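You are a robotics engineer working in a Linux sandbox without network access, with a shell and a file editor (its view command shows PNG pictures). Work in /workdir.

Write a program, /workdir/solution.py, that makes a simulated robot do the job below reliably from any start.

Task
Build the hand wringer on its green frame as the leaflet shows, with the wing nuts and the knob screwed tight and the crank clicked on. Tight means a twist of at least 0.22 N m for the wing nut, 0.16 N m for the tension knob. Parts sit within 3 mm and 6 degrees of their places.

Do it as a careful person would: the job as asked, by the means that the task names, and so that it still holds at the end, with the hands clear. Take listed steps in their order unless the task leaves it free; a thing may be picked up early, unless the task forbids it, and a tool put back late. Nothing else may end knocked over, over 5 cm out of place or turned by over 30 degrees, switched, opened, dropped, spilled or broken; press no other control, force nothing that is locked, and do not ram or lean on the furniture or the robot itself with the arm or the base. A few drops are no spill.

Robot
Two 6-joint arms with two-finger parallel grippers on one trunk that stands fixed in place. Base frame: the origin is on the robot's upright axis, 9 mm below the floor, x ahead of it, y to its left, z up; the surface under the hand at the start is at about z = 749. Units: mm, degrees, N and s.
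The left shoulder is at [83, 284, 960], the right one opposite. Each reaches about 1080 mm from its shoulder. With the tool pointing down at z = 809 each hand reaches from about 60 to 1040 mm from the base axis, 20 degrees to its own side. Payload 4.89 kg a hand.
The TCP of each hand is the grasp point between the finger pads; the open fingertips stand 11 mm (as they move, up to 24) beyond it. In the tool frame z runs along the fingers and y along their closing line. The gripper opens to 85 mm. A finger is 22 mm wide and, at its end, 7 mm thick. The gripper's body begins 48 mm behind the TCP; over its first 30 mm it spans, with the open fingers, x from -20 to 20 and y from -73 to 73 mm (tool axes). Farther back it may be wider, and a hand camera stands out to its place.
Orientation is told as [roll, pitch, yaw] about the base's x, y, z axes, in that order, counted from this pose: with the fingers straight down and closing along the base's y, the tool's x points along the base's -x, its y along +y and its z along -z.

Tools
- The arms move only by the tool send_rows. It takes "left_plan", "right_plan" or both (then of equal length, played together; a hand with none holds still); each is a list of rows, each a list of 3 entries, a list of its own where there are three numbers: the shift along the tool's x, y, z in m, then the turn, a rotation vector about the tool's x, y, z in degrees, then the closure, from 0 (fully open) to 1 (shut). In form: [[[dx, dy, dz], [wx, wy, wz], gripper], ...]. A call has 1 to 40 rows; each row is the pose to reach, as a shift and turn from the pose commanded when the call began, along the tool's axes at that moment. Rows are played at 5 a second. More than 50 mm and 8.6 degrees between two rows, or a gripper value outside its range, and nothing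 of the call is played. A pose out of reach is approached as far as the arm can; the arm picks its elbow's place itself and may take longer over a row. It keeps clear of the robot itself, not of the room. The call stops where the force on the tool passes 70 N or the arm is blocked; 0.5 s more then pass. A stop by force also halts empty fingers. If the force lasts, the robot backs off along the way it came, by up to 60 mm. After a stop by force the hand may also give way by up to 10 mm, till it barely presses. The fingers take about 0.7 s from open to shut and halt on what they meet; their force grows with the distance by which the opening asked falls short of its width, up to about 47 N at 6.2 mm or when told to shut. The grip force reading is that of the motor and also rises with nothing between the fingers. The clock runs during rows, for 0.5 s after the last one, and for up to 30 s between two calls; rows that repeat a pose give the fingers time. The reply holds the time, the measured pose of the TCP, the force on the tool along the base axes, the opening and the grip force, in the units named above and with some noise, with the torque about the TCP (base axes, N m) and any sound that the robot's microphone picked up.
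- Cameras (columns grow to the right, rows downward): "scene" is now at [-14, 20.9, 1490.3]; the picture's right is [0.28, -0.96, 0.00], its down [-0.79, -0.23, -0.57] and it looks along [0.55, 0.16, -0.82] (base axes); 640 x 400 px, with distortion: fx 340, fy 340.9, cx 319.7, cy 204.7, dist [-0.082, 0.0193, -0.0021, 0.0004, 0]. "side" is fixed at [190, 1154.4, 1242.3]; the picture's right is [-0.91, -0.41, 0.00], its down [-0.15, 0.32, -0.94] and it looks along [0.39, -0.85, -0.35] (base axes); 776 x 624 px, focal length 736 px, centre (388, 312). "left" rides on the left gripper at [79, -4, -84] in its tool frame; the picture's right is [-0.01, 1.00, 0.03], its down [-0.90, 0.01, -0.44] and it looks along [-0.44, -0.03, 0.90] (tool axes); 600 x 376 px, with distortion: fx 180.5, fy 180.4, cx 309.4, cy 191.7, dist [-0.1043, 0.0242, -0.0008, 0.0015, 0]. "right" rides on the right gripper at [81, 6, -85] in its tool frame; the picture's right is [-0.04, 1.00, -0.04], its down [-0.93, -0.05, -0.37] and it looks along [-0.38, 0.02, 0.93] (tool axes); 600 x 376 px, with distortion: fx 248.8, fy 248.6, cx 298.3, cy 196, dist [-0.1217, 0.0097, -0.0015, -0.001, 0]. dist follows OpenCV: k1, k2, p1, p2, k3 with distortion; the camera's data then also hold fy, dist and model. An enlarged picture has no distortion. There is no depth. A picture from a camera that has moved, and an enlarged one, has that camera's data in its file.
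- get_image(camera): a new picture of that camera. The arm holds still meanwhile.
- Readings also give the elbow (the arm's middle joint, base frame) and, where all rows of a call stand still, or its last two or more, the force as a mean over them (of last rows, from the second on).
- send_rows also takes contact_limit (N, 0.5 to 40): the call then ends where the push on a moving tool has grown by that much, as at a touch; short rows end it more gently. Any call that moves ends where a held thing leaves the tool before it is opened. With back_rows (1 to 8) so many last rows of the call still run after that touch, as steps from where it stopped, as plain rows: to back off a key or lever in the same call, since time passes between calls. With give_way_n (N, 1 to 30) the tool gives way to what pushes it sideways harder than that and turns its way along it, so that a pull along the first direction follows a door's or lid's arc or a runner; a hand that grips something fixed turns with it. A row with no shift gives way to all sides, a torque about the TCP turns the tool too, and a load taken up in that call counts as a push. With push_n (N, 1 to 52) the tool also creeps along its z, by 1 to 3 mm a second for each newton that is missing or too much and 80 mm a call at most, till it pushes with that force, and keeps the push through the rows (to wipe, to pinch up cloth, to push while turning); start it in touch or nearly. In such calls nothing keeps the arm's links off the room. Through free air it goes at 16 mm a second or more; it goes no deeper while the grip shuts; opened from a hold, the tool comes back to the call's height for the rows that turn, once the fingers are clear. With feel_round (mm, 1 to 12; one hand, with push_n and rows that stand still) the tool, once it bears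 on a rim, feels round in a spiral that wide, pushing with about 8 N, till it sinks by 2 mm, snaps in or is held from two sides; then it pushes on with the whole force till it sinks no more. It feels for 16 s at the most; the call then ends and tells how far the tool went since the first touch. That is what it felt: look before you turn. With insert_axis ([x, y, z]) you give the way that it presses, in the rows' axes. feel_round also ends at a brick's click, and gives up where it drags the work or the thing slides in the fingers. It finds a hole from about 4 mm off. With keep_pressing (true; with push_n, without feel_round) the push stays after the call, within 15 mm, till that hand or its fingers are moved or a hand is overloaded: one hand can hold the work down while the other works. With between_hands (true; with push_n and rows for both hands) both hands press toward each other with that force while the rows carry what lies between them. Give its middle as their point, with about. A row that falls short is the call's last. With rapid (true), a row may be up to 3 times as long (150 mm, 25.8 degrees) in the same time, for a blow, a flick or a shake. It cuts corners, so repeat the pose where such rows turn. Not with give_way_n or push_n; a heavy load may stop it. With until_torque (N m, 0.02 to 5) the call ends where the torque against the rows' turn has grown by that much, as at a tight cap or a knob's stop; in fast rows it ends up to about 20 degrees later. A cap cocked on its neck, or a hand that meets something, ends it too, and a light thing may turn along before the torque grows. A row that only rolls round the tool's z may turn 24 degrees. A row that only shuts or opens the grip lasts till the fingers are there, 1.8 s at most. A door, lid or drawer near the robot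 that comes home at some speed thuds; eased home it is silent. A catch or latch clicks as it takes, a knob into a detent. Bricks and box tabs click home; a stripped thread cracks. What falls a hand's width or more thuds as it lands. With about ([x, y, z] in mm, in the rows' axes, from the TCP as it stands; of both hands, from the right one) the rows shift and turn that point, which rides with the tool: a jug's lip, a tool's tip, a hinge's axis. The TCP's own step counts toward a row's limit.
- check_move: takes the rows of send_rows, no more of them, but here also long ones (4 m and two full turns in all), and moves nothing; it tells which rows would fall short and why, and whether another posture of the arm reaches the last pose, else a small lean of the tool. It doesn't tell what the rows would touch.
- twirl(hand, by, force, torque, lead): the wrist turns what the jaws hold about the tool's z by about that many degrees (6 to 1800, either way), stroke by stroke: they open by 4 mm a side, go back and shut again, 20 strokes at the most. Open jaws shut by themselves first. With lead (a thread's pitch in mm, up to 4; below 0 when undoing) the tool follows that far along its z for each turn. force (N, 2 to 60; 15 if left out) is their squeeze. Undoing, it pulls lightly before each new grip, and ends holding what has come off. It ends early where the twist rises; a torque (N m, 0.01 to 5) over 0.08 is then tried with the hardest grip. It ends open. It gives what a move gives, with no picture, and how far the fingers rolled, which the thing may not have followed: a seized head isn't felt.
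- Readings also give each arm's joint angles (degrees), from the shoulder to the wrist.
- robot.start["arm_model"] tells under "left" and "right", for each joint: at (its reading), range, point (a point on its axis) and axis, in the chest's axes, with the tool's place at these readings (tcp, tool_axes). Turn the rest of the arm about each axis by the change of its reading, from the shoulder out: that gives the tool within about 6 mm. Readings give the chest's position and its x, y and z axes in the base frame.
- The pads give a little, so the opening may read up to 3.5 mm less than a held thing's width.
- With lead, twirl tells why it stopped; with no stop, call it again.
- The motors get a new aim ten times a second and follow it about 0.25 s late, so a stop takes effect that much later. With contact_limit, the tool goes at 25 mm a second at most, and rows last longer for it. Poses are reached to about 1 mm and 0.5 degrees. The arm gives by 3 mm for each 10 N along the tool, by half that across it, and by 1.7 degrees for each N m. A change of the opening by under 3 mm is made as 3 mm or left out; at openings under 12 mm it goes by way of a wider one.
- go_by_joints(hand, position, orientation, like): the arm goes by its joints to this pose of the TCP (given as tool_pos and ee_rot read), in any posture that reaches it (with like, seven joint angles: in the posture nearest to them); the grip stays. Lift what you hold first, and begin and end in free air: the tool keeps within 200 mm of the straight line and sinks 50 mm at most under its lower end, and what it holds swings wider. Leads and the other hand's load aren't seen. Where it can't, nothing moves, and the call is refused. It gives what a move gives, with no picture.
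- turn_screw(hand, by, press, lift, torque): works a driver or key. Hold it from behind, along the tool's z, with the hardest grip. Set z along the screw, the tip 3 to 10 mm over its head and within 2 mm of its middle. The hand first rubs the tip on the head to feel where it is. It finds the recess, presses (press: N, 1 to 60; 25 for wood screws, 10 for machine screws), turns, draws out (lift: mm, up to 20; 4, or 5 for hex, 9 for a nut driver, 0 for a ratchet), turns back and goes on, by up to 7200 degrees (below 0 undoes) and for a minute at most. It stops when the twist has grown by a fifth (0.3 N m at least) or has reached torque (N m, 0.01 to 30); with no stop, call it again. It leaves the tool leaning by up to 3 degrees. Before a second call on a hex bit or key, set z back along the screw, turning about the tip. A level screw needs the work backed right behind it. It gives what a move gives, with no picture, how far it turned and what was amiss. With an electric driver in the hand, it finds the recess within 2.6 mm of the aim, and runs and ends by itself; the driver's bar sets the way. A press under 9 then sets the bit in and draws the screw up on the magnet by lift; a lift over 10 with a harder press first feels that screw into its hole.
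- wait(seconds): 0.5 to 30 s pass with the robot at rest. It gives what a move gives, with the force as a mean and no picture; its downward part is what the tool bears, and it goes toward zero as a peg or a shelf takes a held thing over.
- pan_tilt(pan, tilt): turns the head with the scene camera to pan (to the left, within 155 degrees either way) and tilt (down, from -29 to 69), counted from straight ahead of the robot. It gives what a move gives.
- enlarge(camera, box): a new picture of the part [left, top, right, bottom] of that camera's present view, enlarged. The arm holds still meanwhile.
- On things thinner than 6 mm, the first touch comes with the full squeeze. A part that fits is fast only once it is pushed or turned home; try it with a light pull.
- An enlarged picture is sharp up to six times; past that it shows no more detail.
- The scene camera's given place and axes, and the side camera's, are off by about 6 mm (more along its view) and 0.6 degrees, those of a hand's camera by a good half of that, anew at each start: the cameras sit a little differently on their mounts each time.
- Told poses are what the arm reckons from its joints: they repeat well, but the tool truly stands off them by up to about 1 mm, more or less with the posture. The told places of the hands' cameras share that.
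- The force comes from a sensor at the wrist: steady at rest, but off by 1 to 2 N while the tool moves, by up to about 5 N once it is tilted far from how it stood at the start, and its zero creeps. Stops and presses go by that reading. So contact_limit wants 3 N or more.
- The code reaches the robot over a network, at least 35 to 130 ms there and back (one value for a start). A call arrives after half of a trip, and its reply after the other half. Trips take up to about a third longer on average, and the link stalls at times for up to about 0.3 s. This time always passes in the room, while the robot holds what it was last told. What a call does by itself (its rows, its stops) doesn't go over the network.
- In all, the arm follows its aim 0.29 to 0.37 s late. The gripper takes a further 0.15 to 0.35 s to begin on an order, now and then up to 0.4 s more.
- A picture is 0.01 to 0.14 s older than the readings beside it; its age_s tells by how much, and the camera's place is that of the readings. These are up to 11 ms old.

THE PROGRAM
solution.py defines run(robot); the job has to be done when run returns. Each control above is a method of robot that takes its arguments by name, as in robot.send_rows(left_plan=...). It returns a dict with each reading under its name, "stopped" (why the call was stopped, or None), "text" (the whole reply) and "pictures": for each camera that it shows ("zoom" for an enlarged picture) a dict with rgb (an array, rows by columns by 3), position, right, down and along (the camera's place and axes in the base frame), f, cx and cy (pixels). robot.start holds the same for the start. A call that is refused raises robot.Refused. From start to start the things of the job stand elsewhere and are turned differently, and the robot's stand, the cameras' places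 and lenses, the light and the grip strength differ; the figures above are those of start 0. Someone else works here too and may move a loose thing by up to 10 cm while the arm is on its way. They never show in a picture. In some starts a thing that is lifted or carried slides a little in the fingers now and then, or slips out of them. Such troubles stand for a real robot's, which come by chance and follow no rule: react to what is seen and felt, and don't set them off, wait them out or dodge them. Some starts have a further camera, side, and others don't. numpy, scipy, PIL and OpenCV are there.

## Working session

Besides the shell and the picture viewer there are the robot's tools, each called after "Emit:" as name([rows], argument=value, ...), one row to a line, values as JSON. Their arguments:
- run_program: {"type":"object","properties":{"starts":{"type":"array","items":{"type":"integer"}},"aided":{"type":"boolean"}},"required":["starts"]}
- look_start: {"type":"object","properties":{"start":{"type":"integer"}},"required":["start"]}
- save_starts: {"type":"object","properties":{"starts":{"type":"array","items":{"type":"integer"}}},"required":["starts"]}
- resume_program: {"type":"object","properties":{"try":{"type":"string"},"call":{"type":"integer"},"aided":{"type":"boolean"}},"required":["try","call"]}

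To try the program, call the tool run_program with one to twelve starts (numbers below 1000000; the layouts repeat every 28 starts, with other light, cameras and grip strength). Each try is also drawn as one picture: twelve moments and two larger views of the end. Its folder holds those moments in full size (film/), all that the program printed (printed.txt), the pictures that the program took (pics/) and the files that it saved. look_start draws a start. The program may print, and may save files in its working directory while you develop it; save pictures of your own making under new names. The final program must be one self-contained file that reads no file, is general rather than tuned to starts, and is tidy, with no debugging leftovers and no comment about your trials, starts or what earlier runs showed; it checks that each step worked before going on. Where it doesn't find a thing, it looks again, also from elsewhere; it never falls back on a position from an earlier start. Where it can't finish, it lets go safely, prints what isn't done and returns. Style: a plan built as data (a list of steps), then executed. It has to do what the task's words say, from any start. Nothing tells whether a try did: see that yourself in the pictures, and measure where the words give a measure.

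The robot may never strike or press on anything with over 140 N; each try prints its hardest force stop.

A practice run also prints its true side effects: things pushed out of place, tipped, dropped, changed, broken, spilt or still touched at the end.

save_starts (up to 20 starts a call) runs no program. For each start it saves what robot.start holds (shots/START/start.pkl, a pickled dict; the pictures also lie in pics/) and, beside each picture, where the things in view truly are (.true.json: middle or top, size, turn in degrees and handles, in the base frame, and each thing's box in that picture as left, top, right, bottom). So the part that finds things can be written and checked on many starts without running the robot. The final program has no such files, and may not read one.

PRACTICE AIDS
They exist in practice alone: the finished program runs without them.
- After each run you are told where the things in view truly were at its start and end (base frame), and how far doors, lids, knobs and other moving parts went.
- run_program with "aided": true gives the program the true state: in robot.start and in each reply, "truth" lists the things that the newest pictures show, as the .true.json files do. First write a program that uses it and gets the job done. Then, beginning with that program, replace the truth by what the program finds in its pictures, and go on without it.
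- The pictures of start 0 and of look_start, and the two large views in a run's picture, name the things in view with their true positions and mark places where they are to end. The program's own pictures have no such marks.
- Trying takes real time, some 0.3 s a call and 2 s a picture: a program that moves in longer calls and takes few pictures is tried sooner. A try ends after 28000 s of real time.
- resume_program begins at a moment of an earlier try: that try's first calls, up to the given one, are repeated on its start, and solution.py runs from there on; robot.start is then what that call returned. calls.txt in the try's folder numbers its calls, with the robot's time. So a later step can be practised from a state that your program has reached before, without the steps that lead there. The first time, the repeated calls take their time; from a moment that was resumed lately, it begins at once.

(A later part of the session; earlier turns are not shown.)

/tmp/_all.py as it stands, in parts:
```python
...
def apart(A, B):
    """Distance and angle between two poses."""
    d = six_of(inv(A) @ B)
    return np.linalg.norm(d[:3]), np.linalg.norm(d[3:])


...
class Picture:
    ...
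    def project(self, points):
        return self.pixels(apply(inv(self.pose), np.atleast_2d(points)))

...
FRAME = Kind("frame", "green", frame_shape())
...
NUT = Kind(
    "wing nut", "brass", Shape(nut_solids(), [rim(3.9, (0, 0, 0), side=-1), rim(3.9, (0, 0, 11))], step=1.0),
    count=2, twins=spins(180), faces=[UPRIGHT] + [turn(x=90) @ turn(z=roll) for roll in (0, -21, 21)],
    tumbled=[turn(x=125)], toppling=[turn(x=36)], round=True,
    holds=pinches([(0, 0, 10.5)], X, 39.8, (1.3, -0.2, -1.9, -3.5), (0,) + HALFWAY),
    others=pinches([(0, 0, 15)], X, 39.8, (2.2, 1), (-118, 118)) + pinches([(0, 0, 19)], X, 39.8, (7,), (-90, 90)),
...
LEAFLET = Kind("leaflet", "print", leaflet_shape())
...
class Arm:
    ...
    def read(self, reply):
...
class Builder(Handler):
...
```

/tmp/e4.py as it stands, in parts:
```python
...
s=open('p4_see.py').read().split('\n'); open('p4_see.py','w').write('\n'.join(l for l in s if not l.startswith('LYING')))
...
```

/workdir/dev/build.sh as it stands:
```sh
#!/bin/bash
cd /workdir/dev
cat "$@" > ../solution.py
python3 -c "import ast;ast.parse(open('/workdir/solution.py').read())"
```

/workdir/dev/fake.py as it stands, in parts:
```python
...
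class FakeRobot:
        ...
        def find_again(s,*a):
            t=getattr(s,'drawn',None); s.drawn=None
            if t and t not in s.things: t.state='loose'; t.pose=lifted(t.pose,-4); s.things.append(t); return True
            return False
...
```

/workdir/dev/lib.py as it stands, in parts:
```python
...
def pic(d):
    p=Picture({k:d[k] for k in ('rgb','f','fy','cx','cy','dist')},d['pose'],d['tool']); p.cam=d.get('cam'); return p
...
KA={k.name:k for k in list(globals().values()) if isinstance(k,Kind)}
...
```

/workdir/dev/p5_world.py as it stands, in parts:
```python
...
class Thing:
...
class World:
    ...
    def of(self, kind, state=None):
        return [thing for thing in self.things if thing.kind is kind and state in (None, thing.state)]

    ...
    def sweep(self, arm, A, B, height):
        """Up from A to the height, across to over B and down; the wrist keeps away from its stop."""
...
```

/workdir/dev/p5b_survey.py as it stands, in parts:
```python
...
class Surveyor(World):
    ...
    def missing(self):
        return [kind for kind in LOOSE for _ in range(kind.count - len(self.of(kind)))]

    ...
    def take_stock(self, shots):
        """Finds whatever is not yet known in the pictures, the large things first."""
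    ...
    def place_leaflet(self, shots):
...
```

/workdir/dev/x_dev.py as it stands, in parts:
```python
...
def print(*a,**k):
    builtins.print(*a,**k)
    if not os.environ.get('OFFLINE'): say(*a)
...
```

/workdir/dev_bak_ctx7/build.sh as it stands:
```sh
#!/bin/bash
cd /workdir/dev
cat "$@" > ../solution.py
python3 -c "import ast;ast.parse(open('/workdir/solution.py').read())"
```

Emit:
run_program(starts=[209,210,211,212,213,214,215,216], aided=true)

```text
start 209: the program crashed; ended at 81 s after 35 calls; force stops 0; side effects: none; picture: runs/033_start209/film.png
truly, at the start (base frame, mm): drip pan middle [428.0, 300.0, 745.0], turned -81.0 degrees; pale bearing block middle [612.0, 77.0, 745.0], turned 177.0 degrees; dark bearing block middle [274.0, 592.0, 751.0], turned 155.0 degrees; coil spring middle [343.0, 13.0, 748.0], turned -123.0 degrees; feed board middle [565.0, -16.0, 740.0], turned -3.0 degrees; pale bearing block middle [415.0, 141.0, 745.0], turned -18.0 degrees; dark bearing block middle [349.0, 614.0, 751.0], turned -2.0 degrees; coil spring middle [299.0, 144.0, 748.0], turned 83.0 degrees; feed board middle [562.0, -99.0, 740.0], turned 6.0 degrees; grey roller middle [528.0, 669.0, 765.0], turned 96.0 degrees; white roller middle [507.0, 748.0, 765.0], turned 95.0 degrees; pressure bar middle [527.0, 596.0, 740.0], turned 0.0 degrees; top bridge middle [316.0, 330.0, 744.0], turned -90.0 degrees; gear guard middle [585.0, 494.0, 788.0], turned 169.0 degrees; wing nut middle [479.0, -203.0, 743.0], turned 79.0 degrees; wing nut middle [630.0, 148.0, 743.0], turned 65.0 degrees
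truly, at the end (base frame, mm): drip pan middle [428.0, 300.0, 745.0], turned -81.0 degrees; pale bearing block middle [612.0, 77.0, 745.0], turned 177.0 degrees; dark bearing block middle [274.0, 592.0, 751.0], turned 155.0 degrees; coil spring middle [343.0, 13.0, 748.0], turned -123.0 degrees; feed board middle [565.0, -16.0, 740.0], turned -3.0 degrees; pale bearing block middle [415.0, 141.0, 745.0], turned -18.0 degrees; dark bearing block middle [349.0, 614.0, 751.0], turned -2.0 degrees; coil spring middle [299.0, 144.0, 748.0], turned 83.0 degrees; feed board middle [562.0, -99.0, 740.0], turned 6.0 degrees; grey roller middle [528.0, 669.0, 765.0], turned 96.0 degrees; white roller middle [507.0, 748.0, 765.0], turned 95.0 degrees; pressure bar middle [527.0, 596.0, 740.0], turned 0.0 degrees; top bridge middle [316.0, 330.0, 744.0], turned -90.0 degrees; gear guard middle [585.0, 494.0, 788.0], turned 169.0 degrees; wing nut middle [479.0, -203.0, 743.0], turned 79.0 degrees; wing nut middle [630.0, 148.0, 743.0], turned 65.0 degrees
Traceback (most recent call last):
  File "solution.py", line 2192, in run
    builder.survey()
    ~~~~~~~~~~~~~~^^
  File "solution.py", line 1413, in survey
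    self.place_leaflet(shots)
    ~~~~~~~~~~~~~~~~~~^^^^^^^
  File "solution.py", line 1391, in place_leaflet
    view.maps["print"] *= 0.1
numpy._core._exceptions._UFuncOutputCastingError: Cannot cast ufunc 'multiply' output from dtype('float64') to dtype('int8') with casting rule 'same_kind'

start 210: the program crashed; ended at 77 s after 35 calls; force stops 0; side effects: none; picture: runs/033_start210/film.png
truly, at the start (base frame, mm): drip pan middle [690.0, 285.0, 752.0], turned -98.0 degrees; pale bearing block middle [661.0, 49.0, 753.0], turned 32.0 degrees; dark bearing block middle [580.0, -16.0, 758.0], turned 12.0 degrees; coil spring middle [658.0, -31.0, 755.0], turned 147.0 degrees; feed board middle [802.0, -60.0, 747.0], turned -22.0 degrees; pale bearing block middle [726.0, 409.0, 753.0], turned -35.0 degrees; dark bearing block middle [665.0, 119.0, 758.0], turned 148.0 degrees; coil spring middle [590.0, 57.0, 755.0], turned -122.0 degrees; feed board middle [787.0, -146.0, 747.0], turned -9.0 degrees; grey roller middle [711.0, 613.0, 772.0], turned 83.0 degrees; white roller middle [711.0, 693.0, 772.0], turned 83.0 degrees; pressure bar middle [843.0, 465.0, 747.0], turned -2.0 degrees; top bridge middle [556.0, 276.0, 751.0], turned -96.0 degrees; gear guard middle [600.0, 446.0, 795.0], turned -3.0 degrees; wing nut middle [650.0, 489.0, 750.0], turned 17.0 degrees; wing nut middle [571.0, -207.0, 750.0], turned 77.0 degrees
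truly, at the end (base frame, mm): drip pan middle [690.0, 285.0, 752.0], turned -98.0 degrees; pale bearing block middle [661.0, 49.0, 753.0], turned 32.0 degrees; dark bearing block middle [580.0, -16.0, 758.0], turned 12.0 degrees; coil spring middle [658.0, -31.0, 755.0], turned 147.0 degrees; feed board middle [802.0, -60.0, 747.0], turned -22.0 degrees; pale bearing block middle [726.0, 409.0, 753.0], turned -35.0 degrees; dark bearing block middle [665.0, 119.0, 758.0], turned 148.0 degrees; coil spring middle [590.0, 57.0, 755.0], turned -122.0 degrees; feed board middle [787.0, -146.0, 747.0], turned -9.0 degrees; grey roller middle [711.0, 613.0, 772.0], turned 83.0 degrees; white roller middle [711.0, 693.0, 772.0], turned 83.0 degrees; pressure bar middle [843.0, 465.0, 747.0], turned -2.0 degrees; top bridge middle [556.0, 276.0, 751.0], turned -96.0 degrees; gear guard middle [600.0, 446.0, 795.0], turned -3.0 degrees; wing nut middle [650.0, 489.0, 750.0], turned 17.0 degrees; wing nut middle [571.0, -207.0, 750.0], turned 77.0 degrees
Traceback (most recent call last):
  File "solution.py", line 2192, in run
    builder.survey()
    ~~~~~~~~~~~~~~^^
  File "solution.py", line 1413, in survey
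    self.place_leaflet(shots)
    ~~~~~~~~~~~~~~~~~~^^^^^^^
  File "solution.py", line 1391, in place_leaflet
    view.maps["print"] *= 0.1
numpy._core._exceptions._UFuncOutputCastingError: Cannot cast ufunc 'multiply' output from dtype('float64') to dtype('int8') with casting rule 'same_kind'

start 211: the program crashed; ended at 85 s after 36 calls; force stops 0; side effects: none; picture: runs/033_start211/film.png
truly, at the start (base frame, mm): drip pan middle [525.0, 44.0, 751.0], turned -85.0 degrees; pale bearing block middle [493.0, 224.0, 751.0], turned -43.0 degrees; dark bearing block middle [415.0, -29.0, 757.0], turned 135.0 degrees; coil spring middle [552.0, 173.0, 754.0], turned 3.0 degrees; feed board middle [692.0, -105.0, 746.0], turned -91.0 degrees; pale bearing block middle [475.0, -192.0, 751.0], turned -52.0 degrees; dark bearing block middle [523.0, -272.0, 757.0], turned -23.0 degrees; coil spring middle [465.0, -346.0, 754.0], turned -3.0 degrees; feed board middle [750.0, 344.0, 746.0], turned 175.0 degrees; grey roller middle [604.0, 513.0, 771.0], turned 62.0 degrees; white roller middle [633.0, 588.0, 771.0], turned 62.0 degrees; pressure bar middle [605.0, -369.0, 746.0], turned -163.0 degrees; top bridge middle [410.0, 138.0, 750.0], turned -89.0 degrees; gear guard middle [468.0, 308.0, 794.0], turned -139.0 degrees; wing nut middle [424.0, -131.0, 749.0], turned -2.0 degrees; wing nut middle [554.0, 277.0, 749.0], turned -106.0 degrees
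truly, at the end (base frame, mm): drip pan middle [525.0, 44.0, 751.0], turned -85.0 degrees; pale bearing block middle [493.0, 224.0, 751.0], turned -43.0 degrees; dark bearing block middle [415.0, -29.0, 757.0], turned 135.0 degrees; coil spring middle [552.0, 173.0, 754.0], turned 3.0 degrees; feed board middle [692.0, -105.0, 746.0], turned -91.0 degrees; pale bearing block middle [475.0, -192.0, 751.0], turned -52.0 degrees; dark bearing block middle [523.0, -272.0, 757.0], turned -23.0 degrees; coil spring middle [465.0, -346.0, 754.0], turned -3.0 degrees; feed board middle [750.0, 344.0, 746.0], turned 175.0 degrees; grey roller middle [604.0, 513.0, 771.0], turned 62.0 degrees; white roller middle [633.0, 588.0, 771.0], turned 62.0 degrees; pressure bar middle [605.0, -369.0, 746.0], turned -163.0 degrees; top bridge middle [410.0, 138.0, 750.0], turned -89.0 degrees; gear guard middle [468.0, 308.0, 794.0], turned -139.0 degrees; wing nut middle [424.0, -131.0, 749.0], turned -2.0 degrees; wing nut middle [554.0, 277.0, 749.0], turned -106.0 degrees
Traceback (most recent call last):
  File "solution.py", line 2192, in run
    builder.survey()
    ~~~~~~~~~~~~~~^^
  File "solution.py", line 1413, in survey
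    self.place_leaflet(shots)
    ~~~~~~~~~~~~~~~~~~^^^^^^^
  File "solution.py", line 1391, in place_leaflet
    view.maps["print"] *= 0.1
numpy._core._exceptions._UFuncOutputCastingError: Cannot cast ufunc 'multiply' output from dtype('float64') to dtype('int8') with casting rule 'same_kind'

start 212: the program crashed; ended at 83 s after 36 calls; force stops 0; side effects: none; picture: runs/033_start212/film.png
truly, at the start (base frame, mm): drip pan middle [378.0, 194.0, 744.0], turned -85.0 degrees; pale bearing block middle [419.0, 35.0, 745.0], turned 5.0 degrees; dark bearing block middle [227.0, 467.0, 750.0], turned 92.0 degrees; coil spring middle [276.0, -124.0, 747.0], turned -35.0 degrees; feed board middle [531.0, -154.0, 739.0], turned 17.0 degrees; pale bearing block middle [399.0, -19.0, 745.0], turned -170.0 degrees; dark bearing block middle [469.0, 362.0, 750.0], turned 13.0 degrees; coil spring middle [299.0, -76.0, 747.0], turned -68.0 degrees; feed board middle [499.0, -271.0, 739.0], turned 4.0 degrees; grey roller middle [521.0, 466.0, 764.0], turned 103.0 degrees; white roller middle [493.0, 542.0, 764.0], turned 103.0 degrees; pressure bar middle [312.0, 700.0, 739.0], turned 179.0 degrees; top bridge middle [292.0, 107.0, 743.0], turned -90.0 degrees; gear guard middle [251.0, 336.0, 787.0], turned -31.0 degrees; wing nut middle [576.0, 32.0, 742.0], turned 90.0 degrees; wing nut middle [461.0, -341.0, 742.0], turned 118.0 degrees
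truly, at the end (base frame, mm): drip pan middle [378.0, 194.0, 744.0], turned -85.0 degrees; pale bearing block middle [419.0, 35.0, 745.0], turned 5.0 degrees; dark bearing block middle [227.0, 467.0, 750.0], turned 92.0 degrees; coil spring middle [276.0, -124.0, 747.0], turned -35.0 degrees; feed board middle [531.0, -154.0, 739.0], turned 17.0 degrees; pale bearing block middle [399.0, -19.0, 745.0], turned -170.0 degrees; dark bearing block middle [469.0, 362.0, 750.0], turned 13.0 degrees; coil spring middle [299.0, -76.0, 747.0], turned -68.0 degrees; feed board middle [499.0, -271.0, 739.0], turned 4.0 degrees; grey roller middle [521.0, 466.0, 764.0], turned 103.0 degrees; white roller middle [493.0, 542.0, 764.0], turned 103.0 degrees; pressure bar middle [312.0, 700.0, 739.0], turned 179.0 degrees; top bridge middle [292.0, 107.0, 743.0], turned -90.0 degrees; gear guard middle [251.0, 336.0, 787.0], turned -31.0 degrees; wing nut middle [576.0, 32.0, 742.0], turned 90.0 degrees; wing nut middle [461.0, -341.0, 742.0], turned 118.0 degrees
Traceback (most recent call last):
  File "solution.py", line 2192, in run
    builder.survey()
    ~~~~~~~~~~~~~~^^
  File "solution.py", line 1413, in survey
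    self.place_leaflet(shots)
    ~~~~~~~~~~~~~~~~~~^^^^^^^
  File "solution.py", line 1391, in place_leaflet
    view.maps["print"] *= 0.1
numpy._core._exceptions._UFuncOutputCastingError: Cannot cast ufunc 'multiply' output from dtype('float64') to dtype('int8') with casting rule 'same_kind'

start 213: the program crashed; ended at 82 s after 36 calls; force stops 0; side effects: none; picture: runs/033_start213/film.png
truly, at the start (base frame, mm): drip pan middle [462.0, 112.0, 747.0], turned -92.0 degrees; pale bearing block middle [522.0, 159.0, 747.0], turned -61.0 degrees; dark bearing block middle [609.0, -74.0, 753.0], turned -107.0 degrees; coil spring middle [533.0, 111.0, 750.0], turned -159.0 degrees; feed board middle [584.0, -284.0, 742.0], turned -14.0 degrees; pale bearing block middle [363.0, -369.0, 747.0], turned -61.0 degrees; dark bearing block middle [448.0, -120.0, 753.0], turned -106.0 degrees; coil spring middle [323.0, -170.0, 750.0], turned -35.0 degrees; feed board middle [623.0, 365.0, 742.0], turned -175.0 degrees; grey roller middle [489.0, 475.0, 767.0], turned 97.0 degrees; white roller middle [469.0, 554.0, 767.0], turned 97.0 degrees; pressure bar middle [556.0, -359.0, 742.0], turned 172.0 degrees; top bridge middle [380.0, 162.0, 746.0], turned -91.0 degrees; gear guard middle [500.0, 276.0, 790.0], turned 159.0 degrees; wing nut middle [668.0, 166.0, 745.0], turned 146.0 degrees; wing nut middle [676.0, 5.0, 745.0], turned -10.0 degrees
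truly, at the end (base frame, mm): drip pan middle [462.0, 112.0, 747.0], turned -92.0 degrees; pale bearing block middle [522.0, 159.0, 747.0], turned -61.0 degrees; dark bearing block middle [609.0, -74.0, 753.0], turned -107.0 degrees; coil spring middle [533.0, 111.0, 750.0], turned -159.0 degrees; feed board middle [584.0, -284.0, 742.0], turned -14.0 degrees; pale bearing block middle [363.0, -369.0, 747.0], turned -61.0 degrees; dark bearing block middle [448.0, -120.0, 753.0], turned -106.0 degrees; coil spring middle [323.0, -170.0, 750.0], turned -35.0 degrees; feed board middle [623.0, 365.0, 742.0], turned -175.0 degrees; grey roller middle [489.0, 475.0, 767.0], turned 97.0 degrees; white roller middle [469.0, 554.0, 767.0], turned 97.0 degrees; pressure bar middle [556.0, -359.0, 742.0], turned 172.0 degrees; top bridge middle [380.0, 162.0, 746.0], turned -91.0 degrees; gear guard middle [500.0, 276.0, 790.0], turned 159.0 degrees; wing nut middle [668.0, 166.0, 745.0], turned 146.0 degrees; wing nut middle [676.0, 5.0, 745.0], turned -10.0 degrees
Traceback (most recent call last):
  File "solution.py", line 2192, in run
    builder.survey()
    ~~~~~~~~~~~~~~^^
  File "solution.py", line 1413, in survey
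    self.place_leaflet(shots)
    ~~~~~~~~~~~~~~~~~~^^^^^^^
  File "solution.py", line 1391, in place_leaflet
    view.maps["print"] *= 0.1
numpy._core._exceptions._UFuncOutputCastingError: Cannot cast ufunc 'multiply' output from dtype('float64') to dtype('int8') with casting rule 'same_kind'

start 214: the program crashed; ended at 84 s after 36 calls; force stops 0; side effects: none; picture: runs/033_start214/film.png
truly, at the start (base frame, mm): drip pan middle [435.0, 230.0, 749.0], turned -84.0 degrees; pale bearing block middle [457.0, -78.0, 749.0], turned -62.0 degrees; dark bearing block middle [340.0, 44.0, 755.0], turned 95.0 degrees; coil spring middle [351.0, 444.0, 752.0], turned -160.0 degrees; feed board middle [609.0, -119.0, 744.0], turned -3.0 degrees; pale bearing block middle [364.0, -45.0, 749.0], turned 21.0 degrees; dark bearing block middle [707.0, 6.0, 755.0], turned -138.0 degrees; coil spring middle [490.0, 92.0, 752.0], turned 122.0 degrees; feed board middle [617.0, -244.0, 744.0], turned 170.0 degrees; grey roller middle [643.0, 623.0, 768.0], turned 111.0 degrees; white roller middle [605.0, 694.0, 768.0], turned 111.0 degrees; pressure bar middle [732.0, 398.0, 744.0], turned 12.0 degrees; top bridge middle [344.0, 229.0, 748.0], turned -87.0 degrees; gear guard middle [474.0, 457.0, 792.0], turned 152.0 degrees; wing nut middle [445.0, -249.0, 747.0], turned -152.0 degrees; wing nut middle [417.0, 564.0, 747.0], turned 49.0 degrees
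truly, at the end (base frame, mm): drip pan middle [435.0, 230.0, 749.0], turned -84.0 degrees; pale bearing block middle [457.0, -78.0, 749.0], turned -62.0 degrees; dark bearing block middle [340.0, 44.0, 755.0], turned 95.0 degrees; coil spring middle [351.0, 444.0, 752.0], turned -160.0 degrees; feed board middle [609.0, -119.0, 744.0], turned -3.0 degrees; pale bearing block middle [364.0, -45.0, 749.0], turned 21.0 degrees; dark bearing block middle [707.0, 6.0, 755.0], turned -138.0 degrees; coil spring middle [490.0, 92.0, 752.0], turned 122.0 degrees; feed board middle [617.0, -244.0, 744.0], turned 170.0 degrees; grey roller middle [643.0, 623.0, 768.0], turned 111.0 degrees; white roller middle [605.0, 694.0, 768.0], turned 111.0 degrees; pressure bar middle [732.0, 398.0, 744.0], turned 12.0 degrees; top bridge middle [344.0, 229.0, 748.0], turned -87.0 degrees; gear guard middle [474.0, 457.0, 792.0], turned 152.0 degrees; wing nut middle [445.0, -249.0, 747.0], turned -152.0 degrees; wing nut middle [417.0, 564.0, 747.0], turned 49.0 degrees
Traceback (most recent call last):
  File "solution.py", line 2192, in run
    builder.survey()
    ~~~~~~~~~~~~~~^^
  File "solution.py", line 1413, in survey
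    self.place_leaflet(shots)
    ~~~~~~~~~~~~~~~~~~^^^^^^^
  File "solution.py", line 1391, in place_leaflet
    view.maps["print"] *= 0.1
numpy._core._exceptions._UFuncOutputCastingError: Cannot cast ufunc 'multiply' output from dtype('float64') to dtype('int8') with casting rule 'same_kind'

start 215: the program crashed; ended at 81 s after 36 calls; force stops 0; side effects: none; picture: runs/033_start215/film.png
truly, at the start (base frame, mm): drip pan middle [495.0, 187.0, 757.0], turned -104.0 degrees; pale bearing block middle [542.0, 420.0, 758.0], turned -153.0 degrees; dark bearing block middle [465.0, -196.0, 763.0], turned -71.0 degrees; coil spring middle [727.0, 78.0, 760.0], turned 123.0 degrees; feed board middle [577.0, -88.0, 752.0], turned -13.0 degrees; pale bearing block middle [766.0, 376.0, 758.0], turned -94.0 degrees; dark bearing block middle [550.0, -146.0, 763.0], turned 84.0 degrees; coil spring middle [391.0, 2.0, 760.0], turned -150.0 degrees; feed board middle [595.0, -255.0, 752.0], turned -153.0 degrees; grey roller middle [685.0, 615.0, 777.0], turned 66.0 degrees; white roller middle [708.0, 693.0, 777.0], turned 66.0 degrees; pressure bar middle [590.0, 479.0, 752.0], turned -21.0 degrees; top bridge middle [413.0, 266.0, 756.0], turned -104.0 degrees; gear guard middle [429.0, 631.0, 800.0], turned -7.0 degrees; wing nut middle [430.0, 65.0, 755.0], turned -95.0 degrees; wing nut middle [713.0, 0.0, 755.0], turned -26.0 degrees
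truly, at the end (base frame, mm): drip pan middle [495.0, 187.0, 757.0], turned -104.0 degrees; pale bearing block middle [542.0, 420.0, 758.0], turned -153.0 degrees; dark bearing block middle [465.0, -196.0, 763.0], turned -71.0 degrees; coil spring middle [727.0, 78.0, 760.0], turned 123.0 degrees; feed board middle [577.0, -88.0, 752.0], turned -13.0 degrees; pale bearing block middle [766.0, 376.0, 758.0], turned -94.0 degrees; dark bearing block middle [550.0, -146.0, 763.0], turned 84.0 degrees; coil spring middle [391.0, 2.0, 760.0], turned -150.0 degrees; feed board middle [595.0, -255.0, 752.0], turned -153.0 degrees; grey roller middle [685.0, 615.0, 777.0], turned 66.0 degrees; white roller middle [708.0, 693.0, 777.0], turned 66.0 degrees; pressure bar middle [590.0, 479.0, 752.0], turned -21.0 degrees; top bridge middle [413.0, 266.0, 756.0], turned -104.0 degrees; gear guard middle [429.0, 631.0, 800.0], turned -7.0 degrees; wing nut middle [430.0, 65.0, 755.0], turned -95.0 degrees; wing nut middle [713.0, 0.0, 755.0], turned -26.0 degrees
Traceback (most recent call last):
  File "solution.py", line 2192, in run
    builder.survey()
    ~~~~~~~~~~~~~~^^
  File "solution.py", line 1413, in survey
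    self.place_leaflet(shots)
    ~~~~~~~~~~~~~~~~~~^^^^^^^
  File "solution.py", line 1391, in place_leaflet
    view.maps["print"] *= 0.1
numpy._core._exceptions._UFuncOutputCastingError: Cannot cast ufunc 'multiply' output from dtype('float64') to dtype('int8') with casting rule 'same_kind'

start 216: the program crashed; ended at 77 s after 35 calls; force stops 0; side effects: none; picture: runs/033_start216/film.png
truly, at the start (base frame, mm): drip pan middle [561.0, 247.0, 754.0], turned -84.0 degrees; pale bearing block middle [555.0, 560.0, 755.0], turned 143.0 degrees; dark bearing block middle [559.0, 54.0, 760.0], turned -2.0 degrees; coil spring middle [617.0, 92.0, 757.0], turned 22.0 degrees; feed board middle [791.0, -83.0, 749.0], turned 11.0 degrees; pale bearing block middle [804.0, 432.0, 755.0], turned 94.0 degrees; dark bearing block middle [683.0, 412.0, 760.0], turned 121.0 degrees; coil spring middle [807.0, 123.0, 757.0], turned -69.0 degrees; feed board middle [862.0, -215.0, 749.0], turned -86.0 degrees; grey roller middle [779.0, 614.0, 774.0], turned 103.0 degrees; white roller middle [751.0, 690.0, 774.0], turned 103.0 degrees; pressure bar middle [747.0, 534.0, 749.0], turned 2.0 degrees; top bridge middle [646.0, 235.0, 753.0], turned -82.0 degrees; gear guard middle [542.0, 432.0, 797.0], turned 29.0 degrees; wing nut middle [662.0, -9.0, 752.0], turned 52.0 degrees; wing nut middle [761.0, -176.0, 752.0], turned -78.0 degrees
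truly, at the end (base frame, mm): drip pan middle [561.0, 247.0, 754.0], turned -84.0 degrees; pale bearing block middle [555.0, 560.0, 755.0], turned 143.0 degrees; dark bearing block middle [559.0, 54.0, 760.0], turned -2.0 degrees; coil spring middle [617.0, 92.0, 757.0], turned 22.0 degrees; feed board middle [791.0, -83.0, 749.0], turned 11.0 degrees; pale bearing block middle [804.0, 432.0, 755.0], turned 94.0 degrees; dark bearing block middle [683.0, 412.0, 760.0], turned 121.0 degrees; coil spring middle [807.0, 123.0, 757.0], turned -69.0 degrees; feed board middle [862.0, -215.0, 749.0], turned -86.0 degrees; grey roller middle [779.0, 614.0, 774.0], turned 103.0 degrees; white roller middle [751.0, 690.0, 774.0], turned 103.0 degrees; pressure bar middle [747.0, 534.0, 749.0], turned 2.0 degrees; top bridge middle [646.0, 235.0, 753.0], turned -82.0 degrees; gear guard middle [542.0, 432.0, 797.0], turned 29.0 degrees; wing nut middle [662.0, -9.0, 752.0], turned 52.0 degrees; wing nut middle [761.0, -176.0, 752.0], turned -78.0 degrees
Traceback (most recent call last):
  File "solution.py", line 2192, in run
    builder.survey()
    ~~~~~~~~~~~~~~^^
  File "solution.py", line 1413, in survey
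    self.place_leaflet(shots)
    ~~~~~~~~~~~~~~~~~~^^^^^^^
  File "solution.py", line 1391, in place_leaflet
    view.maps["print"] *= 0.1
numpy._core._exceptions._UFuncOutputCastingError: Cannot cast ufunc 'multiply' output from dtype('float64') to dtype('int8') with casting rule 'same_kind'
```

```bash
cd /workdir/dev; grep -n "maps\b\|maps\[" p*.py | cut -c1-190; sed -i 's|view.maps\["print"\] \*= 0.1|view.maps["print"] //= 10|' p5b_survey.py; cat > t_smoke.py <<'E'
# offline smoke test of the survey code on a saved sweep
import sys; R=sys.argv[1]; sys.argv=['x']
exec(open('lib.py').read()); exec(open('fake.py').read())
d=pickle.load(open(R+'/sweep.pkl','rb')); w=Builder(FakeRobot(0))
w.things=[Thing(KA[n],p,s) for n,p,s in d['things'] if n in ('frame','leaflet')]; w.frame=w.of(FRAME)[0]; before=w.of(LEAFLET)[0].pose
shots=[(pic(p),w.arms[0]) for p in d['pics'] if p['cam']!='scene']
w.place_leaflet(shots); print(apart(before,w.of(LEAFLET)[0].pose)); w.take_stock(shots); print([k.name for k in w.missing()])
t=w.of(NUT)[0]; w.things.remove(t); w.look_down=lambda *a: shots[-6:] if len(a)==3 else []
near=sorted(shots,key=lambda s:np.linalg.norm(s[0].project(t.centre)-[300,188]))
def trip(*a):
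    for p,arm in near[:3]: arm.look=lambda *a: p; yield arm
w.round_trip=trip; inspected=lambda *a: None
print(w.find_again(NUT,t.centre),t.centre)
E
python3 t_smoke.py ../runs/031_start204 | cut -c1-200; python3 -m pyflakes --version; ./build.sh $(cat PARTS) x_dev.py
```

```text
p4_see.py:38:    """A picture redrawn as if its camera looked straight down, with maps (in percent) of the paints and of the edges' directions."""
p4_see.py:61:        self.maps = {paint: like[paint] / (0.7 * like[paint] + rivals) for paint in PAINTS}
p4_see.py:65:        self.maps["straight"] = cv2.GaussianBlur((gx * gx - gy * gy).sum(-1) / energy, (0, 0), 1)
p4_see.py:66:        self.maps["slanted"] = cv2.GaussianBlur((2 * gx * gy).sum(-1) / energy, (0, 0), 1)
p4_see.py:68:        self.maps["wire"] = np.maximum(self.maps["steel"], np.maximum(self.maps["black"], (1 - 30 / energy) * neutral))
p4_see.py:69:        self.maps["print"] = np.clip(4 * cv2.blur(1 - 30 / energy, (round(50 / self.grain),) * 2) - 0.6, 0, 1)
p4_see.py:70:        self.maps, self.smooth = {name: np.round(100 * values).astype(np.int8) for name, values in self.maps.items()}, None
p4_see.py:94:        paint = self.maps[kind.paints.split()[0]] * np.float32(0.01) * self.open * (1 if kind in FACING else self.top)
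p4_see.py:106:        """What the maps should hold where the thing has this pose."""
p4_see.py:145:                windows[name] = cv2.resize(shown if name == "open" else window(self.maps[name]) * shown / 100,
p5b_survey.py:138:                view.maps["print"] *= 0.1
leaflet [(np.float64(0.73), array([ 786.94, -198.56,   -1.49]))]
(np.float64(0.3456567117205729), np.float64(0.1256892342186404))
[]
 sightings wing nut [(np.float64(0.67), [445.0, 346.0]), (np.float64(0.14), [778.0, 618.0]), (np.float64(0.14), [778.0, 618.0]), (np.float64(0.14), [779.0, 618.0]), (np.float64(0.12), [661.0, 541.0])]
  best pose [(141, np.float64(0.86), [0.3, 1.0, -0.0]), (157, np.float64(0.81), [-0.0, 1.0, -0.0]), (158, np.float64(0.81), [-0.0, 1.0, -0.0]), (164, np.float64(0.86), [-0.2, 1.0, 0.0]), (160, np.floa
 inspect wing nut 0.86 0.65 [445.83 345.76 757.2 ] [-0.19  0.98  0.  ] 
True [444.93 345.77 757.58]
python3.13: No module named pyflakes
```

```bash
cd /workdir/dev; cat > mem.sh <<'E'
#!/bin/bash
for i in $(seq 1 ${1:-400}); do free -m | awk '/Mem/{print $3,$7}'; sleep 3; done > /tmp/mem.log
E
chmod +x mem.sh; nohup ./mem.sh 300 >/dev/null 2>&1 &
```

```text
(no output)
```

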